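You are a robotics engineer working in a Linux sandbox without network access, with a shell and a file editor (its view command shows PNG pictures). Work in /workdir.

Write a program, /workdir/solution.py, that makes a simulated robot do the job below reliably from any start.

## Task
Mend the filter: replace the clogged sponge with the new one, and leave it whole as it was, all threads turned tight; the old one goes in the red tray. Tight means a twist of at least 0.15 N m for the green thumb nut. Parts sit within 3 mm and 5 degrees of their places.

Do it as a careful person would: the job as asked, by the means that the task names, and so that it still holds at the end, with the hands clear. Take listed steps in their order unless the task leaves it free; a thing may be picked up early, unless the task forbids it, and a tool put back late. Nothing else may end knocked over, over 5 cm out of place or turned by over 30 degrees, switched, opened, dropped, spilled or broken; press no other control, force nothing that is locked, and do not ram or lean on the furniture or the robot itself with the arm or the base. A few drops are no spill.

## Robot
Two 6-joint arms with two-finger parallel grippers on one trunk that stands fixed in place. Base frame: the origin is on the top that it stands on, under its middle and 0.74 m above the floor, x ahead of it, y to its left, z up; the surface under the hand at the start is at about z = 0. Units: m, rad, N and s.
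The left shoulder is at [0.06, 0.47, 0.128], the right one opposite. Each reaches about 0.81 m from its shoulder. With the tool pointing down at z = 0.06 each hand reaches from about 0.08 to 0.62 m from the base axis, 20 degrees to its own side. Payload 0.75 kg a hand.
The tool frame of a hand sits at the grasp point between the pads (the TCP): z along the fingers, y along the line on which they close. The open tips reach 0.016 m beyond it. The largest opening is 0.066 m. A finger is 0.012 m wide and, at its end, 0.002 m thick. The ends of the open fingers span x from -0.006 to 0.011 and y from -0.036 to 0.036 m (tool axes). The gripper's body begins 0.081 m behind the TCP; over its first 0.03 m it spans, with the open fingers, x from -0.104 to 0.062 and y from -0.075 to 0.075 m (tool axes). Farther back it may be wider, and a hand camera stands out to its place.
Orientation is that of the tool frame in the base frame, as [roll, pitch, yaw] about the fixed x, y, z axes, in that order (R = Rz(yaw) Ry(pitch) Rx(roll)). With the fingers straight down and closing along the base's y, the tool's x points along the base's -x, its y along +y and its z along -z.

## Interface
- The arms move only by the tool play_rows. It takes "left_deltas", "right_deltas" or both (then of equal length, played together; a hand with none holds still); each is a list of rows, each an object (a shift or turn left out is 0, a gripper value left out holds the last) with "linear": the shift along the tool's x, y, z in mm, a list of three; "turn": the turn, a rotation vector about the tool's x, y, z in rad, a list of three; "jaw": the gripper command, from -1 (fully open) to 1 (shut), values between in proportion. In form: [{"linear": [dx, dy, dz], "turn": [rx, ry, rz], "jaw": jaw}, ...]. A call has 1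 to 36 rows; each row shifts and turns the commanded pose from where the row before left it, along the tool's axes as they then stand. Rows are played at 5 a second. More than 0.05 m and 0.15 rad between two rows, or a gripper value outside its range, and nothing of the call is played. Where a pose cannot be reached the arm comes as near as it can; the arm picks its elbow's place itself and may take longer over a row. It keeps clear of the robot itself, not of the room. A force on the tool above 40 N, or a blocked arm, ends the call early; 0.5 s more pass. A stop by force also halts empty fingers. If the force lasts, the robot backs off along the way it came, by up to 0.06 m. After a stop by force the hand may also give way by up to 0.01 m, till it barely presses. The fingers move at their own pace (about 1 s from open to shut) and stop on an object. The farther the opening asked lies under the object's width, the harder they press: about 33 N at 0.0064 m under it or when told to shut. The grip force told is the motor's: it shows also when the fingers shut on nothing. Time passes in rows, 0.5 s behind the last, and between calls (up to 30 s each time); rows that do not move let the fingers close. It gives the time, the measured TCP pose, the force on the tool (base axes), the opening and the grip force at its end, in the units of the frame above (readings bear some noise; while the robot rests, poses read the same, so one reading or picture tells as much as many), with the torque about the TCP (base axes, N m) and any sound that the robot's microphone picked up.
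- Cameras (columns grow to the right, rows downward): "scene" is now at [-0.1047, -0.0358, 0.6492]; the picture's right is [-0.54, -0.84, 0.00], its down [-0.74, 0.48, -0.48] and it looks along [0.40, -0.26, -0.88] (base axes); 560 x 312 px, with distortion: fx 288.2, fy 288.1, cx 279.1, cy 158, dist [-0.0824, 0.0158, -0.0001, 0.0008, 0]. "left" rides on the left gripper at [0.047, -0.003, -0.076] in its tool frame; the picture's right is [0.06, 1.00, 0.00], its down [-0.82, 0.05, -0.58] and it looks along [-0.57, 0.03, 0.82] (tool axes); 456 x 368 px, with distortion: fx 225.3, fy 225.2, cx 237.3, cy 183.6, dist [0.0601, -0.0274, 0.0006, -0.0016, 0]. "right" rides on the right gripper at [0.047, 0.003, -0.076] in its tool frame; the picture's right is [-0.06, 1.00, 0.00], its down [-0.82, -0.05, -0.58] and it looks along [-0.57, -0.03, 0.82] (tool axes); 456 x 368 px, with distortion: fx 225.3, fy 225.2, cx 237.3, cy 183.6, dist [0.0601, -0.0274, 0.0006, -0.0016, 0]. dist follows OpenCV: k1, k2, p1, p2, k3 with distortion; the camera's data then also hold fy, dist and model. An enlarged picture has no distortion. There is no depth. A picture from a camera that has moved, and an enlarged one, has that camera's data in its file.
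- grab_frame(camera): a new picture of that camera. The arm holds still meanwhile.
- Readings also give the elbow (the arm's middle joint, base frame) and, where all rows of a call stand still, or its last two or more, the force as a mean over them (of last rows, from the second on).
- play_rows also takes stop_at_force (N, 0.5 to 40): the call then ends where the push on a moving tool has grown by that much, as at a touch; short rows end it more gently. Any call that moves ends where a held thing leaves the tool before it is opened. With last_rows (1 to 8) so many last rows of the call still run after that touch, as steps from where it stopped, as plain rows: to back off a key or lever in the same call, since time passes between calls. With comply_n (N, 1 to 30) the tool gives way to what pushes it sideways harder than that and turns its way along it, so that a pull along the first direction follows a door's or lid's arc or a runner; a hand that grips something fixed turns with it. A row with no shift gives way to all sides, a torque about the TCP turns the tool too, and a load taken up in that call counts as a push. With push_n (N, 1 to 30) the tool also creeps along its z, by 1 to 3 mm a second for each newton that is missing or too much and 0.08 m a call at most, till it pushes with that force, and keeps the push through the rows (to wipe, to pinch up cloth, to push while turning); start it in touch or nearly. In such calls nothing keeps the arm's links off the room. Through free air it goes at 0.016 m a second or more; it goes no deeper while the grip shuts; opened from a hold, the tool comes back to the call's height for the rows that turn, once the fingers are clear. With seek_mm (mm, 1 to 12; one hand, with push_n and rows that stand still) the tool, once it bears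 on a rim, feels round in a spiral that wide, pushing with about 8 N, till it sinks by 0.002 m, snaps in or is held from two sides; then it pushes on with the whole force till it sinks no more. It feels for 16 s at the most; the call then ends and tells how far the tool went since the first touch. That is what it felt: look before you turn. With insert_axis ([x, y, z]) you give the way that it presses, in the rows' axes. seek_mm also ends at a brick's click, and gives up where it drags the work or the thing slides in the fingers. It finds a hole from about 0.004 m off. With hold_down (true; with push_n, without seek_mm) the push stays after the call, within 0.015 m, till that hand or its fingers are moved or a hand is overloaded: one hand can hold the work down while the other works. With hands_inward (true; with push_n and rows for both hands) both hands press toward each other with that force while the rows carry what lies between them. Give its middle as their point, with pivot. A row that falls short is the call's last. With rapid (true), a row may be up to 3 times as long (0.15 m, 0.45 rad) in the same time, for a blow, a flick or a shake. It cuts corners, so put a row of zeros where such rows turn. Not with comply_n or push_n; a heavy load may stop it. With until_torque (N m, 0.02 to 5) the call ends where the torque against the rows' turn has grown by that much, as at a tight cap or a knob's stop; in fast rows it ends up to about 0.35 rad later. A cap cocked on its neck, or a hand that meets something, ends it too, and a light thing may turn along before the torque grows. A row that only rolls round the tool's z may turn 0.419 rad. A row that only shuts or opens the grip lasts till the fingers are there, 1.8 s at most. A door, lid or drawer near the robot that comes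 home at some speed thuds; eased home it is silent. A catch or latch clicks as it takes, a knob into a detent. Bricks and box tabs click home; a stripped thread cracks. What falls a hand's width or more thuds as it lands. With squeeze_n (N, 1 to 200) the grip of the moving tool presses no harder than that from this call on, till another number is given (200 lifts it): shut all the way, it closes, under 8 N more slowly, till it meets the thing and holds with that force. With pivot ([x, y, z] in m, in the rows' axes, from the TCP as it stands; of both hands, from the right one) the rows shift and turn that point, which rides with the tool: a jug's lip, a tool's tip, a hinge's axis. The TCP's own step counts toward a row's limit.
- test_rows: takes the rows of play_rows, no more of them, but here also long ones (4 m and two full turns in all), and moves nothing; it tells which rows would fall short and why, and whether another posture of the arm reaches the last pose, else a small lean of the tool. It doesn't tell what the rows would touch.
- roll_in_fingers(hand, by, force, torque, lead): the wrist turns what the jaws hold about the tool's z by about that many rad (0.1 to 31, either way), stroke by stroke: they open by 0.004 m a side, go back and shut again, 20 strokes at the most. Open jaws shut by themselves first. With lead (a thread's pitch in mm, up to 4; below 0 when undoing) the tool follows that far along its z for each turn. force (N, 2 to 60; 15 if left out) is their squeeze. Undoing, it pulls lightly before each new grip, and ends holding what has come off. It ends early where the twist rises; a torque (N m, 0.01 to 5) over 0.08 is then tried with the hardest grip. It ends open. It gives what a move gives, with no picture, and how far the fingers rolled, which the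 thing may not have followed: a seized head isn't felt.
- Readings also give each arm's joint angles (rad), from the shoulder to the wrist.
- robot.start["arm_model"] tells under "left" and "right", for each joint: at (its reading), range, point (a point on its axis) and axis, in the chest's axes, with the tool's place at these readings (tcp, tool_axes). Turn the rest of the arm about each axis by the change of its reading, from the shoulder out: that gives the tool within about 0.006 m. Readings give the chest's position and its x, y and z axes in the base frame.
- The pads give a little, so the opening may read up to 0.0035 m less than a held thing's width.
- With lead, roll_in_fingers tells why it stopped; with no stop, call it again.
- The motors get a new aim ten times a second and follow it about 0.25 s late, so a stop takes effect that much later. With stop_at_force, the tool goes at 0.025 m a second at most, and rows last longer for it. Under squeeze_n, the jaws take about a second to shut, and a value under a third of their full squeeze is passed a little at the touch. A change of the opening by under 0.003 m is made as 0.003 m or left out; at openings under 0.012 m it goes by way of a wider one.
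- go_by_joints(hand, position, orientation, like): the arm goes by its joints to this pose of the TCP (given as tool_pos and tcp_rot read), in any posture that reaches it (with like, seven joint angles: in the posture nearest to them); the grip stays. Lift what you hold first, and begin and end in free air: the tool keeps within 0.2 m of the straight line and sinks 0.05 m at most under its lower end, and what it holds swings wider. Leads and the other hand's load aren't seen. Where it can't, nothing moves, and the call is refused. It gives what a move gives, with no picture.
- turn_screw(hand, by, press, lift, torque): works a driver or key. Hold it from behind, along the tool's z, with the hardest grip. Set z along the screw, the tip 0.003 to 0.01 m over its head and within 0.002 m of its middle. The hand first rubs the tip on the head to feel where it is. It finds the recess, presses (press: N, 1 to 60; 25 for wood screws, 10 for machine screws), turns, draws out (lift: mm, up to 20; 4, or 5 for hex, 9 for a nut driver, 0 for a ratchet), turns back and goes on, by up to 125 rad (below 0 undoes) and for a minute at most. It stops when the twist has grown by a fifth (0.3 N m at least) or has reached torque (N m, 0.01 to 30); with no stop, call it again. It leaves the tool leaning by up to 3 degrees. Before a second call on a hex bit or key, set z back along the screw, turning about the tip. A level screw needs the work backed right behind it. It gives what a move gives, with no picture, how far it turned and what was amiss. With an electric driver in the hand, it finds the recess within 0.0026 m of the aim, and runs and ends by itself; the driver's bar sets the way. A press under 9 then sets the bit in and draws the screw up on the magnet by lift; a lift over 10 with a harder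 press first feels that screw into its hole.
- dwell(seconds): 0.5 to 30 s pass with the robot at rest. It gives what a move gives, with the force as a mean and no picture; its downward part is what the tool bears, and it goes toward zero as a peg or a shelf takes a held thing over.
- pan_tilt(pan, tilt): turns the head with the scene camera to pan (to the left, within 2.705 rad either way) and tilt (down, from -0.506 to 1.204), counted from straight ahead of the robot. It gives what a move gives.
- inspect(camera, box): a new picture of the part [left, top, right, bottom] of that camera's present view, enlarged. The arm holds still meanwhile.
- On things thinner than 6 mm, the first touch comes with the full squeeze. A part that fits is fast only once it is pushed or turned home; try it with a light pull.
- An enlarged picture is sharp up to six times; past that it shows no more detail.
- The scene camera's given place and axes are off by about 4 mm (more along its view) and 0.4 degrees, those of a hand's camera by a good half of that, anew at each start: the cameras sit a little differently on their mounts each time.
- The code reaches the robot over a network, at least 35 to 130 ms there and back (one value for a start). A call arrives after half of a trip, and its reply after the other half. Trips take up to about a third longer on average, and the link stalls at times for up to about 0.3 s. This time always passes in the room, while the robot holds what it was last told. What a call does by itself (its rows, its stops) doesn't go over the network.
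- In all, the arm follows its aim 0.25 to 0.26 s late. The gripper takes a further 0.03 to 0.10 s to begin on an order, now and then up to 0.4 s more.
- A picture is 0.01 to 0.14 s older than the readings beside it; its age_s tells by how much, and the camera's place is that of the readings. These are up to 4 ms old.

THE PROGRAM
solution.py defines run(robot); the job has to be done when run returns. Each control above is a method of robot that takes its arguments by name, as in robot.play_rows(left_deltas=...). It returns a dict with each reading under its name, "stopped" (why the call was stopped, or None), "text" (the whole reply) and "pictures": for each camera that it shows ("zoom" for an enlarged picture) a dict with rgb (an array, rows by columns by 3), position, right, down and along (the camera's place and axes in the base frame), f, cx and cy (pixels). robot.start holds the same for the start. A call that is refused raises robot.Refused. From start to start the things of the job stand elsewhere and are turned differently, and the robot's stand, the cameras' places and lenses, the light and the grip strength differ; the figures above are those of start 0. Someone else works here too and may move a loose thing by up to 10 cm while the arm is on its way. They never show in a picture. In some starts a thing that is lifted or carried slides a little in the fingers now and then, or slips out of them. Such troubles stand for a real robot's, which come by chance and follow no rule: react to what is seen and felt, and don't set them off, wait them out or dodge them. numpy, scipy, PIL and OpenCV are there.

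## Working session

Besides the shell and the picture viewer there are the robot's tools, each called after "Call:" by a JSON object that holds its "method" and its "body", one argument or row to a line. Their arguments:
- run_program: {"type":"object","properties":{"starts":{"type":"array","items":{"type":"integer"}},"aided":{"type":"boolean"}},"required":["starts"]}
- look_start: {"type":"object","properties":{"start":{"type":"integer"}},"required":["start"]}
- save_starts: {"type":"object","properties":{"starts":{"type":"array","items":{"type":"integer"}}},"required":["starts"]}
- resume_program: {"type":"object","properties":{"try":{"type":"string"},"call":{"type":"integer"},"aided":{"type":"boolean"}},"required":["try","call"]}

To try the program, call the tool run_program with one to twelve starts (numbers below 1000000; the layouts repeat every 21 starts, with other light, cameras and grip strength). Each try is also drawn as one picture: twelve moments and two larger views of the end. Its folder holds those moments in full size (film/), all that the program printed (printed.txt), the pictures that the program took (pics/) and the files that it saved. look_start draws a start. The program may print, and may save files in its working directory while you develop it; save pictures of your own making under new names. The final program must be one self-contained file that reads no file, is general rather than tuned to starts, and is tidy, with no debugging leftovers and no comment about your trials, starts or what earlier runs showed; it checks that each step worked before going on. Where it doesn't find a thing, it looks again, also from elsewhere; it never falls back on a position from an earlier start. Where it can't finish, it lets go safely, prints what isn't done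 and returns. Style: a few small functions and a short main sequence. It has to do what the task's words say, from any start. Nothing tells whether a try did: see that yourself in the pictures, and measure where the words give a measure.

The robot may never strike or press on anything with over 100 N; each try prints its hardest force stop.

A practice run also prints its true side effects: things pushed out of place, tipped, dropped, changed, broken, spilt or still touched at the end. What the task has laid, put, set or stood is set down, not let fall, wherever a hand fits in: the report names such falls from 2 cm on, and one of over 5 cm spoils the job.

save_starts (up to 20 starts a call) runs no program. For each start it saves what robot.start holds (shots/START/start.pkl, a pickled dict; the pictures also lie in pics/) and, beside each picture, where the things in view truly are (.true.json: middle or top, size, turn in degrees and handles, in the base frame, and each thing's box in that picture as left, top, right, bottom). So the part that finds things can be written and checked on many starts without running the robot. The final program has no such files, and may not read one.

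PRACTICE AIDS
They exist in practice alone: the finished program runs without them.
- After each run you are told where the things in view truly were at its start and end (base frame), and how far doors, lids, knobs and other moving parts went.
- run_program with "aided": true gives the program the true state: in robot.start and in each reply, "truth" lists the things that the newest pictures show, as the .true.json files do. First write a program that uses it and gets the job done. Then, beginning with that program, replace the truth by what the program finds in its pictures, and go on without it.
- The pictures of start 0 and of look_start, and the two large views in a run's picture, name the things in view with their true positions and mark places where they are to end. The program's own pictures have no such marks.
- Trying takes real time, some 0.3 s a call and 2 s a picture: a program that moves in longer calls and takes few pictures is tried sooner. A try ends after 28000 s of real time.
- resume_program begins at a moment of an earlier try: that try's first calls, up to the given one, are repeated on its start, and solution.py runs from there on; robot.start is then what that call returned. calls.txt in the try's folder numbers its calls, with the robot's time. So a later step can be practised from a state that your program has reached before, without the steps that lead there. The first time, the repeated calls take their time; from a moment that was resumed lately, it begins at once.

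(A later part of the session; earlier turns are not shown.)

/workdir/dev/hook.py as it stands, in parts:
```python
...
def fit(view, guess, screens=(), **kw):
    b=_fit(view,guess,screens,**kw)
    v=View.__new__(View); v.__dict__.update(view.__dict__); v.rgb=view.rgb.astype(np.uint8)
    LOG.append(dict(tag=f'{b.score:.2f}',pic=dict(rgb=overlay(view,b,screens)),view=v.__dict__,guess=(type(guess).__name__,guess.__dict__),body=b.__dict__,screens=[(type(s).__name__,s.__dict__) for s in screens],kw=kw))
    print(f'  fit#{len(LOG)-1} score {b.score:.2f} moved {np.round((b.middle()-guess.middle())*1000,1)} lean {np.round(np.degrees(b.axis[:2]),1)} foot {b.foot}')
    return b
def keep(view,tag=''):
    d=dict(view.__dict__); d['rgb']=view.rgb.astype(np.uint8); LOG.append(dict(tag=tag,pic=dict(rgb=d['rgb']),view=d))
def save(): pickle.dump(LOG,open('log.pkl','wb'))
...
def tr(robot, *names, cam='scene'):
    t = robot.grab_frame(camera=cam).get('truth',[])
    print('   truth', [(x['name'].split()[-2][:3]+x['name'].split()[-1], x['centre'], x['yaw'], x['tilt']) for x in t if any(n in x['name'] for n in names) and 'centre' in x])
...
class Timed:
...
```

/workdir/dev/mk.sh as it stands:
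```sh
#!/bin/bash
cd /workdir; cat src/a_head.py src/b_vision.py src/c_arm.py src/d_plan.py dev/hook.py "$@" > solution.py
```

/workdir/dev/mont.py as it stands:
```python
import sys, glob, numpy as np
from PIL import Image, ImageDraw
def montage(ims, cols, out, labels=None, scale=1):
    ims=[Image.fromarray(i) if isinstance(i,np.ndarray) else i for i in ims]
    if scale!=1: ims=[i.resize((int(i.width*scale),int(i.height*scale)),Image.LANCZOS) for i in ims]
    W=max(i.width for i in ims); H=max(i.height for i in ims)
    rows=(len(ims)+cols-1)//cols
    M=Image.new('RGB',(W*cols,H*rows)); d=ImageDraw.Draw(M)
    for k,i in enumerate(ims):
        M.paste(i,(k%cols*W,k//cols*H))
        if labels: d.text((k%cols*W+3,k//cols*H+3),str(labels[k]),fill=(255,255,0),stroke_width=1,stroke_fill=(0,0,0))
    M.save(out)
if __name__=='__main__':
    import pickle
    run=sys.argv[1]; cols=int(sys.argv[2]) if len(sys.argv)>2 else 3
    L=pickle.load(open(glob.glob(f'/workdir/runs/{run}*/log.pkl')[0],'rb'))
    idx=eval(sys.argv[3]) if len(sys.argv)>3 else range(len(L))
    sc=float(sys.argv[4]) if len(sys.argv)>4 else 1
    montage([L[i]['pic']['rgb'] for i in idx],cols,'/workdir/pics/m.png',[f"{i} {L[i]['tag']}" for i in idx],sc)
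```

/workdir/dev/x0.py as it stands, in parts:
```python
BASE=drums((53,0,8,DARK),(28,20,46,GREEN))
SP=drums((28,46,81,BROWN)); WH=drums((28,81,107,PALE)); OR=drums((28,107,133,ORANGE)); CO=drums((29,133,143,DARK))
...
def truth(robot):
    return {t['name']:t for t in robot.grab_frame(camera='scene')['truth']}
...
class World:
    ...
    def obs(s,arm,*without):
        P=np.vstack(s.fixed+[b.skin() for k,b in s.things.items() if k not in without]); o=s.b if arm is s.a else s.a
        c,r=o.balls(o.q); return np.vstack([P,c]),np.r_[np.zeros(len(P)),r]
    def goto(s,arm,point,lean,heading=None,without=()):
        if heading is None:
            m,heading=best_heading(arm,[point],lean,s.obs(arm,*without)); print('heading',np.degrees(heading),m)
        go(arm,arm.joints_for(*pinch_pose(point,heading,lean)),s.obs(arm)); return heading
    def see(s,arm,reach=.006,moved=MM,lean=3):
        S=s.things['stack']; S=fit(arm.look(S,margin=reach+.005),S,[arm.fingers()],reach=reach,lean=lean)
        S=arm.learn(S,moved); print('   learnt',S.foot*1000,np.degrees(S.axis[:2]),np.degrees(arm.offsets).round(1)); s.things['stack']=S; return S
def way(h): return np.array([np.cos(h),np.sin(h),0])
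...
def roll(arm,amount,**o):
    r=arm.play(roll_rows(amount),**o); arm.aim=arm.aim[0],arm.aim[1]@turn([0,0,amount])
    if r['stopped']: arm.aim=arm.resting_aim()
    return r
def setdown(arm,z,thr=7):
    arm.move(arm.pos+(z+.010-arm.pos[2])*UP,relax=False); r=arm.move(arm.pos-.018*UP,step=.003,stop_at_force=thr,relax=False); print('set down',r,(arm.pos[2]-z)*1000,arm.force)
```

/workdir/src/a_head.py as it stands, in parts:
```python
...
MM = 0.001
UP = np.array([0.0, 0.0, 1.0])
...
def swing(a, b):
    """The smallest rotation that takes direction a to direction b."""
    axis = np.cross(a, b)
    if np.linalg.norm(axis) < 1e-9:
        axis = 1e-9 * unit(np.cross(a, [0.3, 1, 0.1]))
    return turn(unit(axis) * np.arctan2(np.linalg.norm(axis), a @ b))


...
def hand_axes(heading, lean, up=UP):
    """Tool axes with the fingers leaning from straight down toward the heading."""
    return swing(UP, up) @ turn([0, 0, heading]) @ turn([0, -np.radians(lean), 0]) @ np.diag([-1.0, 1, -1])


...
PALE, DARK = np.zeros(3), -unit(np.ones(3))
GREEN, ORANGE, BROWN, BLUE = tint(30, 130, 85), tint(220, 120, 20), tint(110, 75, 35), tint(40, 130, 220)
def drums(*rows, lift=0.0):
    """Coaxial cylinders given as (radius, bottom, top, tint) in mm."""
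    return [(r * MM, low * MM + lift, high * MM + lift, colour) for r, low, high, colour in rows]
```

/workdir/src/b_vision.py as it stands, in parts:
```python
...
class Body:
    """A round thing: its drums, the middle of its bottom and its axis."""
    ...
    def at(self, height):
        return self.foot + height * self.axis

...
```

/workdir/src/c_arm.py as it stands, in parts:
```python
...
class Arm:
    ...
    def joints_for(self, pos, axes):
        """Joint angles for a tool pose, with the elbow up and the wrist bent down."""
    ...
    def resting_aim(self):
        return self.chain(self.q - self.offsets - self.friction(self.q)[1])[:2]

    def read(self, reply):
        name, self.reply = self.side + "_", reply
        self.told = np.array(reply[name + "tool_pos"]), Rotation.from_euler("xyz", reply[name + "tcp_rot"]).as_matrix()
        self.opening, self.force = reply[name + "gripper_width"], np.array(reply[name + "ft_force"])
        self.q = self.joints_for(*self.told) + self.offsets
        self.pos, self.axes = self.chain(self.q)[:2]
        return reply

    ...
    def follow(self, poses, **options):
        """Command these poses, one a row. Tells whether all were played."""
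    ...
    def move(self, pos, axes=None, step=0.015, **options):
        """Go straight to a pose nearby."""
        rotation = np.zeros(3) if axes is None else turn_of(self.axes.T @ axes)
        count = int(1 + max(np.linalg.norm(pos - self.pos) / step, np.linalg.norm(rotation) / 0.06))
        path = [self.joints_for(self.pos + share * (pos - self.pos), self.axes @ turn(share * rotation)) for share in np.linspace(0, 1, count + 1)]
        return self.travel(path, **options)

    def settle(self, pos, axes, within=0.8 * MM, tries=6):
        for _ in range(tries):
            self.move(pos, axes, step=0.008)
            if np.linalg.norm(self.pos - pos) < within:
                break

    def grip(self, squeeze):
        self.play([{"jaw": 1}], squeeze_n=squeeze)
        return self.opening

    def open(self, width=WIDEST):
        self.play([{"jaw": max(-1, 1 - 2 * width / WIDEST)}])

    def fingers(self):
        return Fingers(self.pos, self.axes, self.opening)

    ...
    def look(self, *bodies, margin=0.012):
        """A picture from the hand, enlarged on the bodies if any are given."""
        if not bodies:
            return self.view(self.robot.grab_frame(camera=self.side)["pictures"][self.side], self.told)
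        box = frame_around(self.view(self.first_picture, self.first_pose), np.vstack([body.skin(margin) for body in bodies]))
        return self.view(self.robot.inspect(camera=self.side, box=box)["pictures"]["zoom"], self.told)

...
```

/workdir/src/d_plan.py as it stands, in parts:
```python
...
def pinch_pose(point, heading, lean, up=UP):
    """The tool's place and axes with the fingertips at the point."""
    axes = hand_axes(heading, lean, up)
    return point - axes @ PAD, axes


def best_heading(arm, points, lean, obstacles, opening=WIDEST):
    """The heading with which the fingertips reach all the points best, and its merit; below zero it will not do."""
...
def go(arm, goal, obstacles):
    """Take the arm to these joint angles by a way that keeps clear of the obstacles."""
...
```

Call:
{"method": "run_program", "body": {
  "starts": [1],
  "aided": true
}}

```text
start 1: the program ran to its end; ended at 161 s after 89 calls; force stops 0; side effects: none; picture: runs/015_start1/film.png
truly, at the start (base frame, m): filter stand middle [0.251, -0.09, 0.086], turned -162.0 degrees; green gravel basket middle [0.251, -0.09, 0.033], turned -162.0 degrees; new sponge middle [0.116, -0.13, 0.018], turned -115.0 degrees; white ring basket middle [0.251, -0.09, 0.094], turned -162.0 degrees; orange carbon basket middle [0.251, -0.09, 0.12], turned -162.0 degrees; filter cover middle [0.251, -0.09, 0.138], turned -162.0 degrees; green thumb nut middle [0.251, -0.09, 0.15], turned -162.0 degrees; outlet pipe middle [0.251, -0.09, 0.186], turned -162.0 degrees; clogged sponge middle [0.251, -0.09, 0.063], turned -162.0 degrees; tower scrap top [0.137, 0.149, 0.004], turned -110.0 degrees; leaflet middle [0.422, -0.455, 0.133], turned -101.0 degrees
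truly, at the end (base frame, m): filter stand middle [0.253, -0.091, 0.086], turned -158.0 degrees; green gravel basket middle [0.253, -0.091, 0.033], turned -158.0 degrees; new sponge middle [0.116, -0.13, 0.018], turned -115.0 degrees; white ring basket middle [0.252, -0.09, 0.094], turned -158.0 degrees; orange carbon basket middle [0.252, -0.09, 0.12], turned -159.0 degrees; filter cover middle [0.252, -0.091, 0.138], turned -156.0 degrees; green thumb nut middle [0.253, -0.091, 0.158], turned -115.0 degrees; outlet pipe middle [0.033, -0.24, 0.025], turned -145.0 degrees; clogged sponge middle [0.253, -0.092, 0.064], turned -158.0 degrees; tower scrap top [0.137, 0.149, 0.004], turned -110.0 degrees; red tray middle [0.137, 0.149, 0.015], turned -110.0 degrees; leaflet middle [0.422, -0.455, 0.133], turned -101.0 degrees
218 -1.1405]
  fit#8 score 0.74 moved [-1.3  1.1  0.5] lean [-0.4 -0.4] foot [ 0.2522 -0.088   0.0005]
   learnt [251.7832 -88.4049   0.1462] [-0.2751 -0.2725] [-0.1  0.3 -0.7 -0.5  1.1  1.5]
0.016 [-0.042   0.371  -0.4065]
[-0.3  0.2  4.2]
   truth [('filstand', [0.251, -0.09, 0.086], -162.0, 0)]
   >> ['heard: pop']
   truth [('filstand', [0.251, -0.092, 0.086], -163.0, 0), ('outpipe', [0.251, -0.09, 0.224], -164.0, 1)]
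heading 100.0 0.02950092665462055
set down False -0.21155759942507318 [0.9 0.9 1.6]
heading 59.99999999999999 0.02973925838061069
  fit#9 score 0.60 moved [ 0.3 -2.6 -0.9] lean [0.2 0.2] foot [ 0.2514 -0.0917 -0.0007]
   learnt [251.4221 -91.7143  -0.3347] [0.1325 0.1119] [-0.1  0.2 -0.6 -0.5  1.   1.5]
  fit#10 score 0.56 moved [ 0.1 -0.2  0.1] lean [0.1 0.2] foot [ 0.2515 -0.092  -0.0002]
   learnt [251.6213 -91.8183  -0.0804] [0.1156 0.1168] [-0.1  0.2 -0.6 -0.5  1.   1.5]
51 calls [-0.0016  0.0037 -0.0103 -0.0085  0.0172  0.027 ] [-0.0002  0.0014 -0.0033] [-0.0103 -0.0089  0.0073 -0.0057 -0.0383 -0.0405] [ 0.0009 -0.0018 -0.0008]
0 0.034 [-0.9836  0.5283  0.151 ] [-2.1 -3.1 -0.1]
[-1.7  0.1 12. ] [-1.0824  1.2301  0.1437]
[2.3124 1.832  0.4114] [3.7 3.7 7.6] [0.05, 0.1, -0.01] -2.678755701875595
   truth [('filstand', [0.253, -0.09, 0.086], -159.0, 0), ('thunut', [0.253, -0.09, 0.151], 144.0, 0)]
1 0.0343 [ 0.7076 -0.2985  5.0584] [-1.9 -4.3  1.2]
[1.9025 0.3975 5.8399] [ 1.2 -0.7  0.6] [0.02, 0.12, -0.04] -2.678369251090753
   truth [('filstand', [0.253, -0.091, 0.086], -158.0, 0), ('thunut', [0.253, -0.092, 0.153], 91.0, 0)]
2 0.0347 [ 0.6046 -0.405   6.4588] [ 0.  -2.   0.2]
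[1.2009 0.7892 7.0439] [-0.6 -2.  -0.7] [0.4, -0.02, -0.04] -2.6835345392375474
   truth [('filstand', [0.253, -0.09, 0.086], -157.0, 0), ('thunut', [0.253, -0.09, 0.154], 38.0, 0)]
3 0.0343 [ 0.4058 -0.0077  6.8606] [-0.6 -1.7  0.9]
[0.8022 0.388  7.6514] [2.2 2.3 8.4] [-0.1, 0.21, 0.0] -2.6821901221468987
   truth [('filstand', [0.253, -0.091, 0.086], -158.0, 0), ('thunut', [0.253, -0.091, 0.155], -12.0, 0)]
4 0.034 [0.6997 0.2873 7.4501] [2.1 2.3 1.1]
[0.8006 0.5822 8.5519] [0.2 0.  2.6] [-0.09, 0.18, -0.01] -2.6870255052819663
   truth [('filstand', [0.253, -0.091, 0.086], -158.0, 0), ('thunut', [0.253, -0.091, 0.156], -64.0, 0)]
5 0.0347 [0.301  0.5814 9.0536] [1.6 1.6 1.2]
[ 0.8949  0.3736 10.05  ] [2.9 3.6 6.1] [-0.09, 0.23, 0.0] -2.6814716695931047
   truth [('filstand', [0.253, -0.091, 0.086], -158.0, 0), ('thunut', [0.253, -0.091, 0.158], -115.0, 0)]
```

```bash
cd /workdir; awk '{printf "%s %s/%s; ",substr($2,1,4),$4,$6}' runs/015_start1/times.txt; tail -2 runs/015_start1/calls.txt; python dev/mont.py 015 3 "[11,12,13]" 1
```

```text
play 1.7/4.0; grab 1.0/0.0; insp 0.3/0.0; play 1.5/3.7; insp 0.5/0.0; play 1.4/3.7; insp 0.4/0.0; play 2.1/5.2; play 2.8/6.5; grab 0.5/0.0; insp 0.3/0.0; play 1.6/3.7; insp 0.4/0.0; play 3.6/8.5; play 1.3/2.6; insp 0.3/0.0; play 1.2/2.6; play 0.7/1.2; play 4.4/1.5; play 18.1/5.4; insp 0.5/0.0; play 4.1/1.3; play 7.6/2.3; play 4.0/1.2; play 3.8/1.1; play 4.9/1.2; play 4.3/0.9; grab 0.5/0.0; play 20.3/3.8; grab 0.6/0.0; play 4.9/1.0; play 4.6/1.0; play 2.0/1.9; play 6.1/7.9; play 5.4/6.6; play 3.3/4.0; play 1.0/1.1; play 1.7/1.8; play 0.6/1.1; play 0.9/2.0; play 0.5/1.2; play 2.1/4.4; insp 0.4/0.0; play 1.0/2.1; insp 0.5/0.0; play 0.5/1.0; play 0.7/1.5; play 1.0/1.1; grab 0.4/0.0; play 0.9/2.0; grab 0.5/0.0; play 1.6/1.0; play 2.0/0.8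; play 14.7/3.3; grab 0.6/0.0; play 2.9/0.8; play 1.8/1.0; play 1.7/3.3; play 7.0/1.5; play 13.4/3.4; grab 0.6/0.0; play 3.0/0.8; play 2.1/0.9; play 1.8/3.4; play 3.0/1.1; play 11.5/3.4; grab 0.5/0.0; play 2.8/0.8; play 3.2/1.3; play 1.8/3.4; play 4.2/1.5; play 11.7/3.3; grab 0.6/0.0; play 2.8/0.8; play 1.7/0.9; play 1.8/3.4; play 2.7/1.0; play 11.9/3.3; grab 0.8/0.0; play 2.8/0.8; play 1.5/1.0; play 1.6/3.3; play 2.1/1.0; play 10.5/3.3; grab 0.7/0.0; play 2.6/0.8; play 1.4/1.0; play 1.7/3.3; grab 0.4/0.0; 88 161.0 s play_rows
89 161.1 s grab_frame
```

View /workdir/pics/m.png

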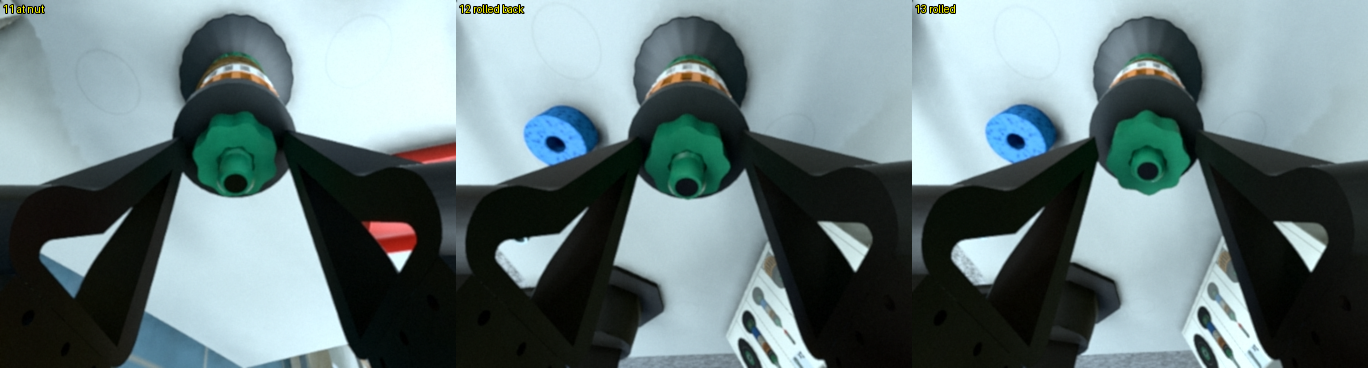

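```bash
cd /workdir; cat >> dev/x0.py <<'EOF'
def checkpoint(w):
    r=w.robot; w.robot=w.a.robot=w.b.robot=None
    pickle.dump((w.__dict__|{'a':w.a.__dict__|{'load':None},'b':w.b.__dict__|{'load':None},'things':{k:v.__dict__ for k,v in w.things.items()}}),open(f'state{r.n}.pkl','wb')); w.robot=w.a.robot=w.b.robot=r; print('checkpoint',r.n)
def restore(robot,path):
    def mk(c,d): o=c.__new__(c); o.__dict__.update(d); return o
    w=mk(World,pickle.load(open(path,'rb'))); w.a=mk(Arm,w.a); w.b=mk(Arm,w.b); w.things={k:mk(Body,v) for k,v in w.things.items()}
    w.robot=w.a.robot=w.b.robot=robot; robot.n=int(path.split('state')[1][:-4]); return w
def held(arm,shape,foot,axis=UP,screens=(),reach=.004):
    B=Body(shape,foot,axis); return fit(arm.look(B),B,[arm.fingers(),*screens],reach=reach,lean=3)
EOF
cat > dev/e3.py <<'EOF'
def run(robot):
  try:
    robot=Timed(robot); now=robot.start; robot.start=pickle.load(open('/workdir/shots/1/start.pkl','rb')); robot.n=89
    robot.start['truth']=json.load(open('/workdir/shots/1/pics/000_scene.true.json'))['things']
    w=World(robot); a,b=w.a,w.b
    a.offsets,a.mount_error=np.array([-0.0016,0.0037,-0.0103,-0.0085,0.0172,0.027]),np.array([-0.0002,0.0014,-0.0033]); a.doubt[:6,:6]=np.eye(6)*.003**2
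    b.offsets,b.mount_error=np.array([-0.0103,-0.0089,0.0073,-0.0057,-0.0383,-0.0405]),np.array([0.0009,-0.0018,-0.0008]); b.doubt[:6,:6]=np.eye(6)*.003**2
    a.read(now); b.read(now); a.aim=a.resting_aim(); b.aim=b.resting_aim()
    w.things['pipe']=Body(drums((11,0,50,PALE)),[.033,-.24,0]); w.things['stack']=S=Body(BASE+SP+WH+OR+CO,[.253,-.091,0]); w.see(a,.003); S=w.things['stack']
    for k in range(8):
        a.grip(20); z=a.pos[2]; a.move(a.pos+.005*UP); T=truth(robot); print(k,'lift',(a.pos[2]-z)*1000,a.force,T['filter stand']['centre'],T['green thumb nut']['centre'],T['green thumb nut']['yaw'])
        if T['filter stand']['centre'][2]<.0875: break
        a.move(a.pos-(a.pos[2]-z)*UP); roll(a,-5.4); a.follow([(a.aim[0]+.001*UP,a.aim[1])]); a.open(.046); roll(a,5.4)
    a.move(a.pos+.03*UP,step=.004); tr(robot,'stand','nut'); keep(a.look(),'nut off'); checkpoint(w)
    S.shape=BASE+SP+WH+OR+CO+ROD
    w.goto(a,np.array([.13,-.26,.05]),0); T=truth(robot); setdown(a,a.pos[2]-T['green thumb nut']['foot_top_z'][0]); a.open(.05); a.move(a.pos+.05*UP); a.open()
    w.things['nut']=Body(drums((17,0,14,GREEN)),[.13,-.26,0]); keep(a.look(w.things['nut']),'nut down')
    h=w.goto(a,S.at(.2),15); keep(a.look(Body(drums((20,143,172,PALE)),S.foot)),'rod'); S=w.see(a); checkpoint(w)
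    go(a,a.joints_for(*pinch_pose(S.at(.15)-.06*way(h+.6),h+.6,55)),w.obs(a)); keep(a.look(Body(drums((12,143,172,PALE)),S.foot),margin=.005),'rod side')
  finally: save()
import json
EOF
ls shots/1/pics; dev/mk.sh dev/x0.py dev/e3.py
```

```text
000_left.json
000_left.png
000_left.true.json
000_right.json
000_right.png
000_right.true.json
000_scene.json
000_scene.png
000_scene.true.json
```

Call:
{"method": "resume_program", "body": {
  "try": "015_start1",
  "call": 89,
  "aided": true
}}

```text
start 1: the program crashed; ended at 187 s after 17 calls; force stops 1, the hardest at 56 N; side effects: tower cover is still touched; tower nut is still touched; picture: runs/016_start1/film.png
truly, at the start (base frame, m): filter stand middle [0.251, -0.09, 0.086], turned -162.0 degrees; green gravel basket middle [0.251, -0.09, 0.033], turned -162.0 degrees; new sponge middle [0.116, -0.13, 0.018], turned -115.0 degrees; white ring basket middle [0.251, -0.09, 0.094], turned -162.0 degrees; orange carbon basket middle [0.251, -0.09, 0.12], turned -162.0 degrees; filter cover middle [0.251, -0.09, 0.138], turned -162.0 degrees; green thumb nut middle [0.251, -0.09, 0.15], turned -162.0 degrees; outlet pipe middle [0.251, -0.09, 0.186], turned -162.0 degrees; clogged sponge middle [0.251, -0.09, 0.063], turned -162.0 degrees; tower scrap top [0.137, 0.149, 0.004], turned -110.0 degrees; leaflet middle [0.422, -0.455, 0.133], turned -101.0 degrees
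truly, at the end (base frame, m): filter stand middle [0.132, -0.256, 0.086], turned 5.0 degrees; green gravel basket middle [0.132, -0.256, 0.033], turned 5.0 degrees; new sponge middle [0.116, -0.13, 0.018], turned -115.0 degrees; white ring basket middle [0.133, -0.257, 0.094], turned 5.0 degrees; orange carbon basket middle [0.133, -0.256, 0.12], turned 4.0 degrees; filter cover middle [0.133, -0.256, 0.138], turned 7.0 degrees; green thumb nut middle [0.132, -0.256, 0.159], turned -5.0 degrees; outlet pipe middle [0.033, -0.24, 0.025], turned -145.0 degrees; clogged sponge middle [0.132, -0.255, 0.063], turned 4.0 degrees; tower scrap top [0.137, 0.149, 0.004], turned -110.0 degrees; leaflet middle [0.422, -0.455, 0.133], turned -101.0 degrees; red tray middle [0.137, 0.149, 0.015], turned -110.0 degrees
  fit#0 score 0.60 moved [-0.7 -1.3 -0.1] lean [-0.  -0.3] foot [ 0.2523 -0.092  -0.0001]
   learnt [252.2376 -92.2758  -0.134 ] [-0.0146 -0.2314] [-0.1  0.2 -0.6 -0.5  1.   1.5]
0 lift 3.228021329990449 [-2.2 -3.  -6.6] [0.251, -0.093, 0.089] [0.251, -0.093, 0.161] -115.0
1 lift 1.2092309513972443 [ 1.6  1.5 -0.3] [0.253, -0.094, 0.087] [0.252, -0.094, 0.161] -166.0
   truth [('filstand', [0.253, -0.093, 0.115], -157.0, 0), ('thunut', [0.253, -0.093, 0.188], -166.0, 0)]
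checkpoint 104
heading 70.0 0.029879575607060428
Traceback (most recent call last):
  File "solution.py", line 624, in run
    w.goto(a,np.array([.13,-.26,.05]),0); T=truth(robot); setdown(a,a.pos[2]-T['green thumb nut']['foot_top_z'][0]); a.open(.05); a.move(a.pos+.05*UP); a.open()
    ~~~~~~^^^^^^^^^^^^^^^^^^^^^^^^^^^^^^
  File "solution.py", line 579, in goto
    go(arm,arm.joints_for(*pinch_pose(point,heading,lean)),s.obs(arm)); return heading
    ~~^^^^^^^^^^^^^^^^^^^^^^^^^^^^^^^^^^^^^^^^^^^^^^^^^^^^^^^^^^^^^^^^
  File "solution.py", line 513, in go
    raise Trouble(f"the {arm.side} arm was stopped on its way: {arm.reply['stopped']}")
<run_path>.Trouble: the right arm was stopped on its way: stopped in row 5 (right hand): the force on the tool passed its limit at 56 N (the readings are from after the stop); the commanded pose is now the measured one
```

```bash
cd /workdir; python - <<'EOF'
s=open('dev/e3.py').read()
s=s.replace("a.move(a.pos+.005*UP); T=","a.move(a.pos+.008*UP); T=").replace("<.0875: break","<.0868 and a.pos[2]-z>.003: break").replace("for k in range(8)","for k in range(10)")
open('dev/e3.py','w').write(s)
EOF
dev/mk.sh dev/x0.py dev/e3.py
```

```text
(no output)
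```

Call:
{"method": "resume_program", "body": {
  "try": "015_start1",
  "call": 89,
  "aided": true
}}

```text
start 1: the program ran to its end; ended at 216 s after 37 calls; force stops 0; side effects: none; picture: runs/017_start1/film.png
truly, at the start (base frame, m): filter stand middle [0.251, -0.09, 0.086], turned -162.0 degrees; green gravel basket middle [0.251, -0.09, 0.033], turned -162.0 degrees; new sponge middle [0.116, -0.13, 0.018], turned -115.0 degrees; white ring basket middle [0.251, -0.09, 0.094], turned -162.0 degrees; orange carbon basket middle [0.251, -0.09, 0.12], turned -162.0 degrees; filter cover middle [0.251, -0.09, 0.138], turned -162.0 degrees; green thumb nut middle [0.251, -0.09, 0.15], turned -162.0 degrees; outlet pipe middle [0.251, -0.09, 0.186], turned -162.0 degrees; clogged sponge middle [0.251, -0.09, 0.063], turned -162.0 degrees; tower scrap top [0.137, 0.149, 0.004], turned -110.0 degrees; leaflet middle [0.422, -0.455, 0.133], turned -101.0 degrees
truly, at the end (base frame, m): filter stand middle [0.255, -0.094, 0.086], turned -134.0 degrees; green gravel basket middle [0.255, -0.095, 0.033], turned -134.0 degrees; new sponge middle [0.116, -0.13, 0.018], turned -115.0 degrees; white ring basket middle [0.254, -0.094, 0.094], turned -134.0 degrees; orange carbon basket middle [0.254, -0.094, 0.12], turned -135.0 degrees; filter cover middle [0.254, -0.094, 0.138], turned -132.0 degrees; green thumb nut middle [0.133, -0.252, 0.007], turned -57.0 degrees; outlet pipe middle [0.033, -0.24, 0.025], turned -145.0 degrees; clogged sponge middle [0.255, -0.095, 0.064], turned -134.0 degrees; tower scrap top [0.137, 0.149, 0.004], turned -110.0 degrees; leaflet middle [0.422, -0.455, 0.133], turned -101.0 degrees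; red tray middle [0.137, 0.149, 0.015], turned -110.0 degrees
  fit#0 score 0.60 moved [-0.7 -1.4 -0. ] lean [-0.  -0.3] foot [ 0.2523 -0.092  -0.    ]
   learnt [252.2273 -92.3069  -0.1125] [-0.0063 -0.2142] [-0.1  0.2 -0.6 -0.5  1.   1.5]
0 lift 5.61927957833891 [-3.4 -5.1 -8. ] [0.252, -0.093, 0.091] [0.252, -0.092, 0.163] -116.0
1 lift 3.42553757205763 [ 0.1 -0.7 -6.9] [0.253, -0.095, 0.089] [0.253, -0.095, 0.163] -166.0
2 lift 9.204501773742212 [-2.3 -2.9 -2.3] [0.255, -0.094, 0.086] [0.255, -0.094, 0.168] 143.0
   truth [('filstand', [0.255, -0.094, 0.086], -134.0, 0), ('thunut', [0.255, -0.094, 0.198], 143.0, 1)]
checkpoint 112
heading 70.0 0.029879575607060428
set down False -0.16554495223503746 [-1.2 -0.8 -0.7]
heading 59.99999999999999 0.029578631615420466
  fit#4 score 0.66 moved [ 2.7 -0.8  0.3] lean [ 0.  -0.2] foot [ 0.2548 -0.0931  0.0002]
   learnt [254.5481 -93.2751   0.0364] [ 0.0702 -0.1556] [-0.1  0.2 -0.6 -0.5  1.   1.6]
checkpoint 124
```

```bash
cd /workdir; python dev/mont.py 017 2 "[1,2,3,5]" 1.2; tail -2 runs/017_start1/calls.txt
```

```text
125 216.2 s play_rows
126 216.3 s inspect
```

View /workdir/pics/m.png

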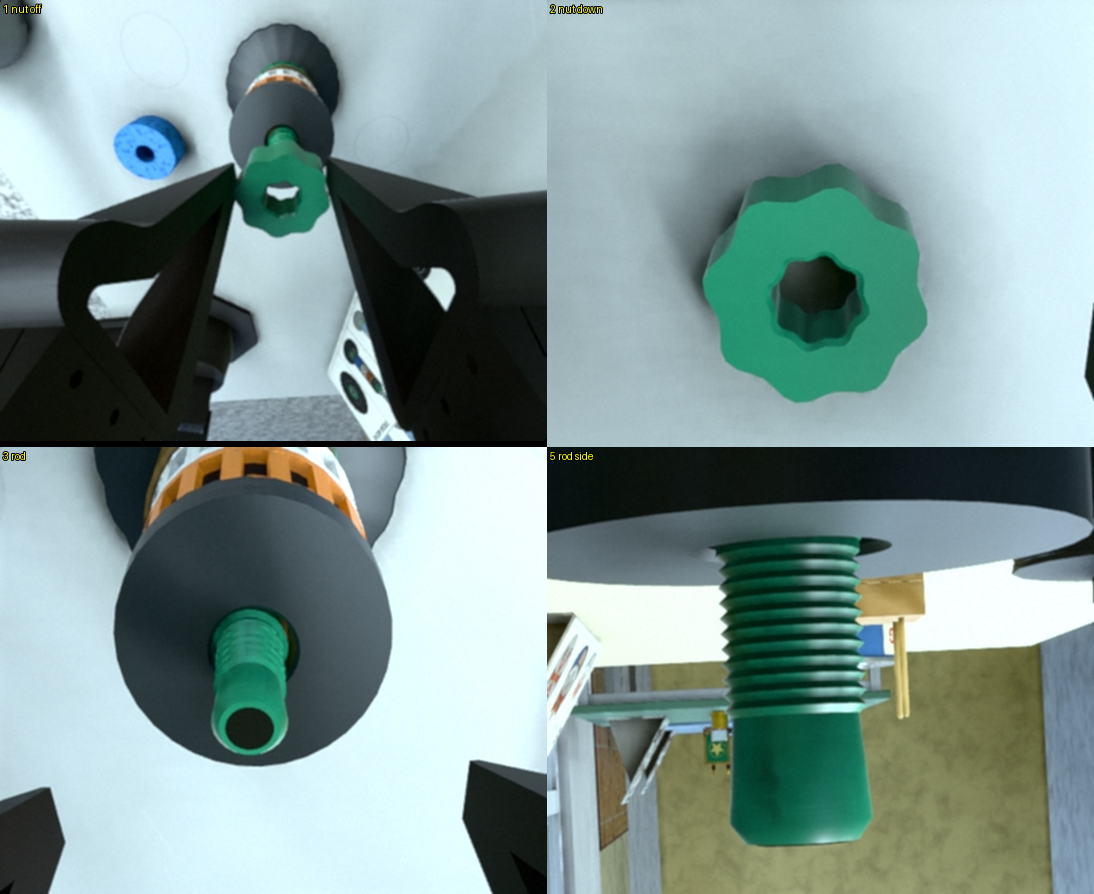

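```bash
cd /workdir; cat > dev/x1.py <<'EOF'
class Part:
    def __init__(s,name,seat,shape,pinch,lean,squeeze):
        s.name,s.seat,s.shape,s.pinch,s.lean,s.squeeze=name,seat*MM,shape,pinch*MM,lean,squeeze
        s.height=max(r[2] for r in shape); s.width=2*max(r[0] for r in shape)
    def seated(s): return [(r,l+s.seat,h+s.seat,c) for r,l,h,c in s.shape]
def disc(r,h,c,hole=9): return drums((r,0,h,c),(hole,h,h+.1,DARK))
P_={p.name:p for p in [Part('clogged sponge',46,disc(28,35,BROWN),22,45,8),Part('new sponge',46,disc(28,35,BLUE),22,45,8),Part('white ring basket',81,disc(28,26,PALE),16,15,25),
   Part('orange carbon basket',107,disc(28,26,ORANGE),16,15,25),Part('filter cover',133,disc(29,10,DARK),8,15,25),Part('green thumb nut',143,disc(17,14,GREEN,7.5),9,0,25),
   Part('outlet pipe',161,drums((11,0,12,PALE),(9,16,50,PALE),(6,50,50.1,DARK)),29,15,33)]}
def stackshape(names):
    top=max([.046]+[P_[n].seat+P_[n].height for n in names])/MM
    return BASE+[r for n in names for r in P_[n].seated()]+drums((7,top,160,GREEN),(6.3,160,170.5,GREEN),(4.4,172,172.1,DARK))
def tru(robot,name):
    t=truth(robot); f=lambda n:(t[n]['centre'],t[n]['yaw'],t[n]['tilt']) if n in t else None
    print('   truth',f(name),'stand',f('filter stand'))
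def inhand(w,arm,part,foot=None):
    B=Body(part.shape,foot) if foot is not None else Body(part.shape,arm.pos+arm.axes@arm.load.foot,arm.axes@arm.load.axis)
    B=fit(arm.look(B),B,[arm.fingers()],reach=.004,lean=3); arm.load=Body(part.shape,(B.foot-arm.pos)@arm.axes,B.axis@arm.axes); print('   load',arm.load.foot*1000,arm.load.axis); return B
def carry_pose(arm,foot,heading,lean):
    R=hand_axes(heading,lean); R=swing(R@arm.load.axis,UP)@R; return foot-R@arm.load.foot,R
def off(w,arm,name):
    part=P_[name]; S=w.things['stack']; h=part.seat+part.pinch
    m,hd=best_heading(arm,[S.at(h),S.at(.185+part.pinch)],part.lean,w.obs(arm,'stack')); print(name,'heading',np.degrees(hd),m)
    w.goto(arm,S.at(part.seat+part.height+.02),part.lean,hd); S=w.see(arm,moved=.003)
    p,R=pinch_pose(S.at(h),hd,part.lean); arm.settle(p,R,.0012); print('grip',arm.grip(part.squeeze),(arm.pos-p)*1000,arm.force)
    w.on.remove(name); S.shape=stackshape(w.on); z=arm.pos[2]
    arm.move(arm.pos+(.187-part.seat)*UP,step=.006); print(arm.force,arm.opening); inhand(w,arm,part,S.at(part.seat+arm.pos[2]-z)); tru(w.robot,name)
def park(w,arm,name,spot):
    part=P_[name]; spot=np.array(spot); m,hd=best_heading(arm,[spot+part.pinch*UP,spot+.08*UP],part.lean,w.obs(arm) if name!='clogged sponge' else (lambda o:(o[0][o[0][:,2]>.035],o[1][o[0][:,2]>.035]))(w.obs(arm))); print('park heading',np.degrees(hd),m)
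    p,R=carry_pose(arm,spot,hd,part.lean); go(arm,arm.joints_for(p+.045*UP,R),w.obs(arm)); setdown(arm,p[2]); arm.open(); arm.load=None; arm.move(arm.pos+.05*UP)
    B=Body(part.shape,spot); w.things[name]=fit(arm.look(B),B,[arm.fingers()],reach=.008,lean=1); tru(w.robot,name)
def pick_up(w,arm,name):
    part=P_[name]; B=w.things[name]; B.shape=part.shape; m,hd=best_heading(arm,[B.at(part.pinch),B.at(.08)],part.lean,w.obs(arm,name)); print(name,'heading',np.degrees(hd),m)
    w.goto(arm,B.at(part.height+.025),part.lean,hd); B=fit(arm.look(B,margin=.02),B,[arm.fingers()],reach=.012,lean=1)
    p,R=pinch_pose(B.at(part.pinch),hd,part.lean); arm.settle(p,R,.0012); print('grip',arm.grip(part.squeeze),(arm.pos-p)*1000); z=arm.pos[2]
    del w.things[name]; arm.move(arm.pos+.04*UP); inhand(w,arm,part,B.at(arm.pos[2]-z))
def on(w,arm,name,seat=None):
    part=P_[name]; S=w.things['stack']; seat=seat or part.seat
    m,hd=best_heading(arm,[S.at(seat+part.pinch),S.at(.185+part.pinch)],part.lean,w.obs(arm,'stack')); print(name,'heading',np.degrees(hd),m)
    p,R=carry_pose(arm,S.at(.19),hd,part.lean); go(arm,arm.joints_for(p,R),w.obs(arm)); B=inhand(w,arm,part)
    S2=fit(arm.look(S),S,[arm.fingers(),B],reach=.006,lean=.5); print('   seen top',S2.at(.172)*1000,'before',S.at(.172)*1000); tru(w.robot,name)
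    top=S2.at(.172); p,R=carry_pose(arm,top+.005*UP,hd,part.lean); arm.settle(p,R); print((arm.pos-p)*1000)
    end=p+(seat-.177)*UP; print(arm.move(end+.006*UP,R,step=.005,relax=False,stop_at_force=14),(arm.pos-end)*1000,arm.force)
    print(arm.move(end-.005*UP,R,step=.003,relax=False,stop_at_force=7),(arm.pos-end)*1000,arm.force); tru(w.robot,name)
def leave(w,arm,name):
    arm.open(); arm.load=None; w.on.append(name); w.things['stack'].shape=stackshape(w.on); arm.move(arm.pos+.04*UP); w.see(arm,moved=.003); tru(w.robot,name)
EOF
cat > dev/e3.py <<'EOF'
def run(robot):
  try:
    robot=Timed(robot); w=restore(robot,'/workdir/runs/017_start1/state124.pkl'); a=w.a
    w.on=['clogged sponge','white ring basket','orange carbon basket','filter cover']; w.things['stack'].shape=stackshape(w.on)
    w.things['new sponge']=w.things.pop('new'); w.things['green thumb nut']=w.things.pop('nut'); w.things['outlet pipe']=w.things.pop('pipe')
    for n,s in (('filter cover',[.23,-.23,0]),('orange carbon basket',[.22,-.33,0]),('white ring basket',[.01,-.13,0])):
        off(w,a,n); park(w,a,n,s)
    checkpoint(w)
    off(w,a,'clogged sponge'); park(w,a,'clogged sponge',[.137,.149,.004]); checkpoint(w)
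    for n in ('new sponge','white ring basket','orange carbon basket','filter cover'):
        pick_up(w,a,n); on(w,a,n); leave(w,a,n)
    checkpoint(w)
  finally: save()
EOF
dev/mk.sh dev/x0.py dev/x1.py dev/e3.py
```

```text
(no output)
```

Call:
{"method": "resume_program", "body": {
  "try": "017_start1",
  "call": 124,
  "aided": true
}}

```text
start 1: the program ran to its end; ended at 435 s after 147 calls; force stops 0; side effects: none; picture: runs/018_start1/film.png
truly, at the start (base frame, m): filter stand middle [0.251, -0.09, 0.086], turned -162.0 degrees; green gravel basket middle [0.251, -0.09, 0.033], turned -162.0 degrees; new sponge middle [0.116, -0.13, 0.018], turned -115.0 degrees; white ring basket middle [0.251, -0.09, 0.094], turned -162.0 degrees; orange carbon basket middle [0.251, -0.09, 0.12], turned -162.0 degrees; filter cover middle [0.251, -0.09, 0.138], turned -162.0 degrees; green thumb nut middle [0.251, -0.09, 0.15], turned -162.0 degrees; outlet pipe middle [0.251, -0.09, 0.186], turned -162.0 degrees; clogged sponge middle [0.251, -0.09, 0.063], turned -162.0 degrees; tower scrap top [0.137, 0.149, 0.004], turned -110.0 degrees; leaflet middle [0.422, -0.455, 0.133], turned -101.0 degrees
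truly, at the end (base frame, m): 
  -0.6888 77.6787] [-2.6 -5.6 -3.1]
False [-0.5813 -1.3084 78.4008] [-3.  -6.1 -4. ]
   truth None stand None
  fit#21 score 0.41 moved [ 1.3 -0.8  0.7] lean [2.  1.3] foot [ 0.2492 -0.1047  0.0016]
   learnt [ 251.0089 -103.5276    1.4578] [1.7412 1.1512] [-0.1  0.3 -0.5 -0.8  0.9  1.6]
   truth None stand None
orange carbon basket heading 40.0 0.0142117356339354
  fit#22 score 0.88 moved [ 0.9 -0.1 -0.1] lean [-0.5 -0. ] foot [ 0.2233 -0.3263  0.0003]
grip 0.053 [ 0.0491 -0.2824 -0.3255]
  fit#23 score 0.91 moved [ 0.5 -1.8  0.2] lean [-0.5  0.4] foot [ 0.2236 -0.3283  0.0392]
   load [ 6.4535 -1.0545 24.9958] [-0.2493  0.007  -0.9684]
orange carbon basket heading 59.99999999999999 0.029662271857517512
  fit#24 score 0.90 moved [-0.6  0.2 -0.2] lean [0.4 0.2] foot [ 0.2564 -0.1004  0.1903]
   load [ 6.5854 -0.424  25.1645] [-0.2477  0.005  -0.9688]
  fit#25 score 0.30 moved [-0.8 -0.7 -2. ] lean [2.1 0.9] foot [ 0.2496 -0.1038 -0.0005]
   seen top [ 255.8255 -101.0895  171.3823] before [ 256.236  -100.0717  173.3436]
   truth None stand None
[0.368  0.1619 0.0694]
True [0.3445 0.6865 7.0435] [1.6 3.  2.7]
True [ 0.4046  0.7383 -3.6962] [1.6 3.7 3.3]
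   truth None stand None
  fit#26 score 0.40 moved [ 2.7  1.6 -0.8] lean [-0.9 -0.3] foot [ 0.2584 -0.0994  0.0006]
   learnt [257.6656 -99.8722   0.1755] [-0.7664 -0.2204] [-0.1  0.3 -0.5 -0.7  0.9  1.7]
   truth None stand None
filter cover heading 50.0 0.00654735489934811
  fit#27 score 0.85 moved [ 0.3 -0.4 -0.5] lean [-0.6 -0.3] foot [ 0.2297 -0.2294 -0.0006]
grip 0.0551 [ 0.036  -0.1749  0.6357]
  fit#28 score 0.78 moved [ 0.8 -1.9  0.2] lean [-0.4  0.1] foot [ 0.2302 -0.2315  0.0375]
   load [ 4.6969 -0.6694 18.1293] [-0.2487  0.0044 -0.9686]
filter cover heading 59.99999999999999 0.029682780645236377
  fit#29 score 0.88 moved [-0.3  0.3 -4.8] lean [-1.1 -2.4] foot [ 0.2553 -0.1004  0.1843]
   load [ 5.4596 -0.2858 22.8648] [-0.2026  0.0015 -0.9793]
  fit#30 score 0.42 moved [ 0.3 -0.3  1.4] lean [-0.4 -0.3] foot [ 0.2573 -0.1     0.0015]
   seen top [ 256.1218 -100.9518  173.5179] before [ 255.3649 -100.534   172.1588]
   truth None stand None
[-0.0184  0.7609 -0.0067]
True [0.9325 0.5042 5.0493] [-1.   1.8  3.5]
True [-0.1931  0.5566 -5.4819] [1.5 2.6 2.9]
   truth None stand None
  fit#31 score 0.26 moved [-0.5 -0.6  1.3] lean [-0.7 -0.4] foot [ 0.257  -0.1001  0.0015]
   learnt [ 256.3066 -100.7713    0.7487] [-0.5476 -0.2839] [-0.1  0.4 -0.5 -0.7  1.   1.7]
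   truth None stand None
checkpoint 271
```

```bash
cd /workdir; head -78 runs/018_start1/printed.txt | grep -v learnt | cut -c1-150; python dev/mont.py 018 5 "[0,1,2,4,7,9,10,11,12,13,14,15,16,17,18,19,20,21,25,31]" 0.55
```

```text
filter cover heading 59.99999999999999 0.029600925271564146
  fit#0 score 0.66 moved [ 0.1 -0.1 -0.1] lean [ 0. -0.] foot [ 0.2548 -0.0936 -0.0001]
grip 0.0554 [-0.4534  0.2616  0.0838] [0.5 3.3 1.7]
[1.3 1.2 1.2] 0.0554
  fit#1 score 0.82 moved [-0.2  0.3  0. ] lean [-0.4 -0.4] foot [ 0.2547 -0.0934  0.187 ]
   load [ 4.5606 -0.3157 17.8132] [-0.249   0.0037 -0.9685]
   truth ([0.254, -0.094, 0.192], -132.0, 0) stand ([0.255, -0.094, 0.086], -134.0, 0)
park heading 50.0 0.0045822274012564095
set down False 0.32366696588681176 [0.7 1.4 1.8]
  fit#2 score 0.83 moved [-0.6  0.9 -0.1] lean [-0.5 -0.4] foot [ 0.2295 -0.229  -0.0001]
   truth ([0.228, -0.229, 0.005], -143.0, 0) stand ([0.255, -0.094, 0.086], -134.0, 0)
orange carbon basket heading 59.99999999999999 0.029592819710169284
  fit#3 score 0.59 moved [-0.2  0.1  0.2] lean [-0.2  0. ] foot [ 0.2549 -0.0936  0.0001]
grip 0.053 [ 0.4865 -0.369  -0.2573] [-0.1  0.7 -0.2]
[ 0.5  0.4 -1.5] 0.053
  fit#4 score 0.88 moved [ 0.7 -1.  -0.4] lean [-0.1 -0. ] foot [ 0.2551 -0.0946  0.1855]
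   load [ 6.8529 -0.6017 25.5385] [-0.2534  0.0006 -0.9674]
   truth ([0.255, -0.095, 0.199], -135.0, 0) stand ([0.255, -0.094, 0.086], -134.0, 0)
park heading 40.0 0.004944679153074466
set down False 0.2641039457218254 [1.7 3.1 1.8]
  fit#5 score 0.89 moved [2.2 3.8 0.4] lean [-0.3 -0.3] foot [ 0.2223 -0.3261  0.0004]
   truth ([0.221, -0.326, 0.013], -154.0, 0) stand ([0.255, -0.094, 0.086], -134.0, 0)
white ring basket heading 59.99999999999999 0.029571209037769105
  fit#6 score 0.52 moved [ 0.3 -2.1  1.7] lean [-0.9 -0.9] foot [ 0.2563 -0.0942  0.0018]
grip 0.0534 [ 0.637  -0.0316 -0.4711] [1.6 2.7 3.4]
[2.3 4.1 1.2] 0.0534
  fit#7 score 0.65 moved [ 3.8  4.1 -3.3] lean [0.  1.1] foot [ 0.257  -0.0937  0.1835]
   load [ 5.1453 -0.7233 28.7615] [-0.2794  0.0117 -0.9601]
   truth ([0.257, -0.093, 0.199], -135.0, 0) stand ([0.255, -0.094, 0.086], -134.0, 0)
park heading 100.0 0.002246400610418468
set down False -2.9088450730628925 [-0.3 -0.4  0.1]
  fit#8 score 0.76 moved [ 2.5  1.5 -1.1] lean [-0.1 -0. ] foot [ 0.0125 -0.1285 -0.0011]
   truth ([0.013, -0.128, 0.013], -94.0, 0) stand ([0.255, -0.094, 0.086], -134.0, 0)
checkpoint 170
clogged sponge heading 10.0 0.018775560157331568
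  fit#9 score 0.68 moved [ 3.  -1.4 -2.6] lean [-0.7  0.6] foot [ 0.2585 -0.0986 -0.0017]
grip 0.0507 [-0.6325  1.4363  1.0822] [-0.1  2.   0.8]
[0.8 0.8 0.5] 0.0442
  fit#10 score 0.55 moved [-2.7  5.  -3.6] lean [-1.1  0.8] foot [ 0.2539 -0.0919  0.1807]
   load [22.1956  3.9483 28.0334] [-0.6994  0.0212 -0.7144]
   truth ([0.254, -0.095, 0.198], -129.0, 1) stand ([0.254, -0.098, 0.086], -131.0, 0)
park heading 100.0 0.0028124020627351923
set down False -1.3968452955217119 [0.  1.6 1.5]
  fit#11 score 0.67 moved [ 9.3 -1.6 -1.4] lean [-0.2  0.1] foot [0.1463 0.1473 0.0026]
   truth ([0.146, 0.147, 0.022], -39.0, 0) stand ([0.254, -0.098, 0.086], -131.0, 0)
checkpoint 185
new sponge heading 140.0 0.013405796680136167
  fit#12 score 0.95 moved [-0.9  1.   0.3] lean [ 0.3 -0.5] foot [ 0.115  -0.1288  0.0003]
grip 0.0493 [-0.0805 -0.4351  0.2895]
  fit#13 score 0.40 moved [-3.5 -1.1 -0.8] lean [-0.6  1.5] foot [ 0.1119 -0.131   0.0404]
   load [18.1839  3.8956 26.942 ] [-0.7272 -0.0119 -0.6863]
new sponge heading 10.0 0.01874236150298041
  fit#14 score 0.52 moved [-2.2  4.2 -2.3] lean [ 3.4 -2.4] foot [ 0.2532 -0.0929  0.1836]
   load [21.4436  9.5489 26.7507] [-0.7521 -0.0536 -0.6568]
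  fit#15 score 0.64 moved [-0.7 -2.6  0.2] lean [-0.7  0.4] foot [ 0.2578 -0.1003 -0.0008]
   seen top [255.6345 -99.2171 171.1669] before [256.2959 -96.5611 170.9248]
   truth ([0.256, -0.101, 0.202], 115.0, 5) stand ([0.254, -0.098, 0.086], -131.0, 0)
[-0.1523 -0.2219 -0.5095]
False [-0.112   2.6599 63.3235] [ 1.   2.6 -0.6]
   >> ['heard: thud']
False [-0.4513  5.6404 57.4275] [-0.2 -1.   0.2]
   truth None stand None
  fit#16 score 0.64 moved [-7.  -4.7  1.7] lean [2.2 0.2] foot [ 0.2468 -0.1021  0.0007]
   truth None stand None
white ring basket heading 119.99999999999999 0.012044528216882292
  fit#17 score 0.66 moved [-0.3  1.7 -1.7] lean [-0.4  0.2] foot [ 0.0124 -0.1268 -0.0028]
grip 0.0547 [ 0.4694 -0.8425 -0.1092]
  fit#18 score 0.29 moved [ 1.9  1.1 -3.1] lean [-0.7 -1.3] foot [ 0.0142 -0.1252  0.0347]
   load [ 6.7777 -2.5233 28.5081] [-0.2446  0.022  -0.9694]
white ring basket heading 59.99999999999999 0.029585985951844675
  fit#19 score 0.14 moved [-3.  -0.8  0.8] lean [0.6 0. ] foot [ 0.2493 -0.1023  0.1874]
   load [ 8.6676 -0.1814 27.2859] [-0.2394  0.0169 -0.9708]
  fit#20 score 0.47 moved [6.2 1.9 1.8] lean [1.2 0.5] foot [ 0.2554 -0.1007  0.0027]
```

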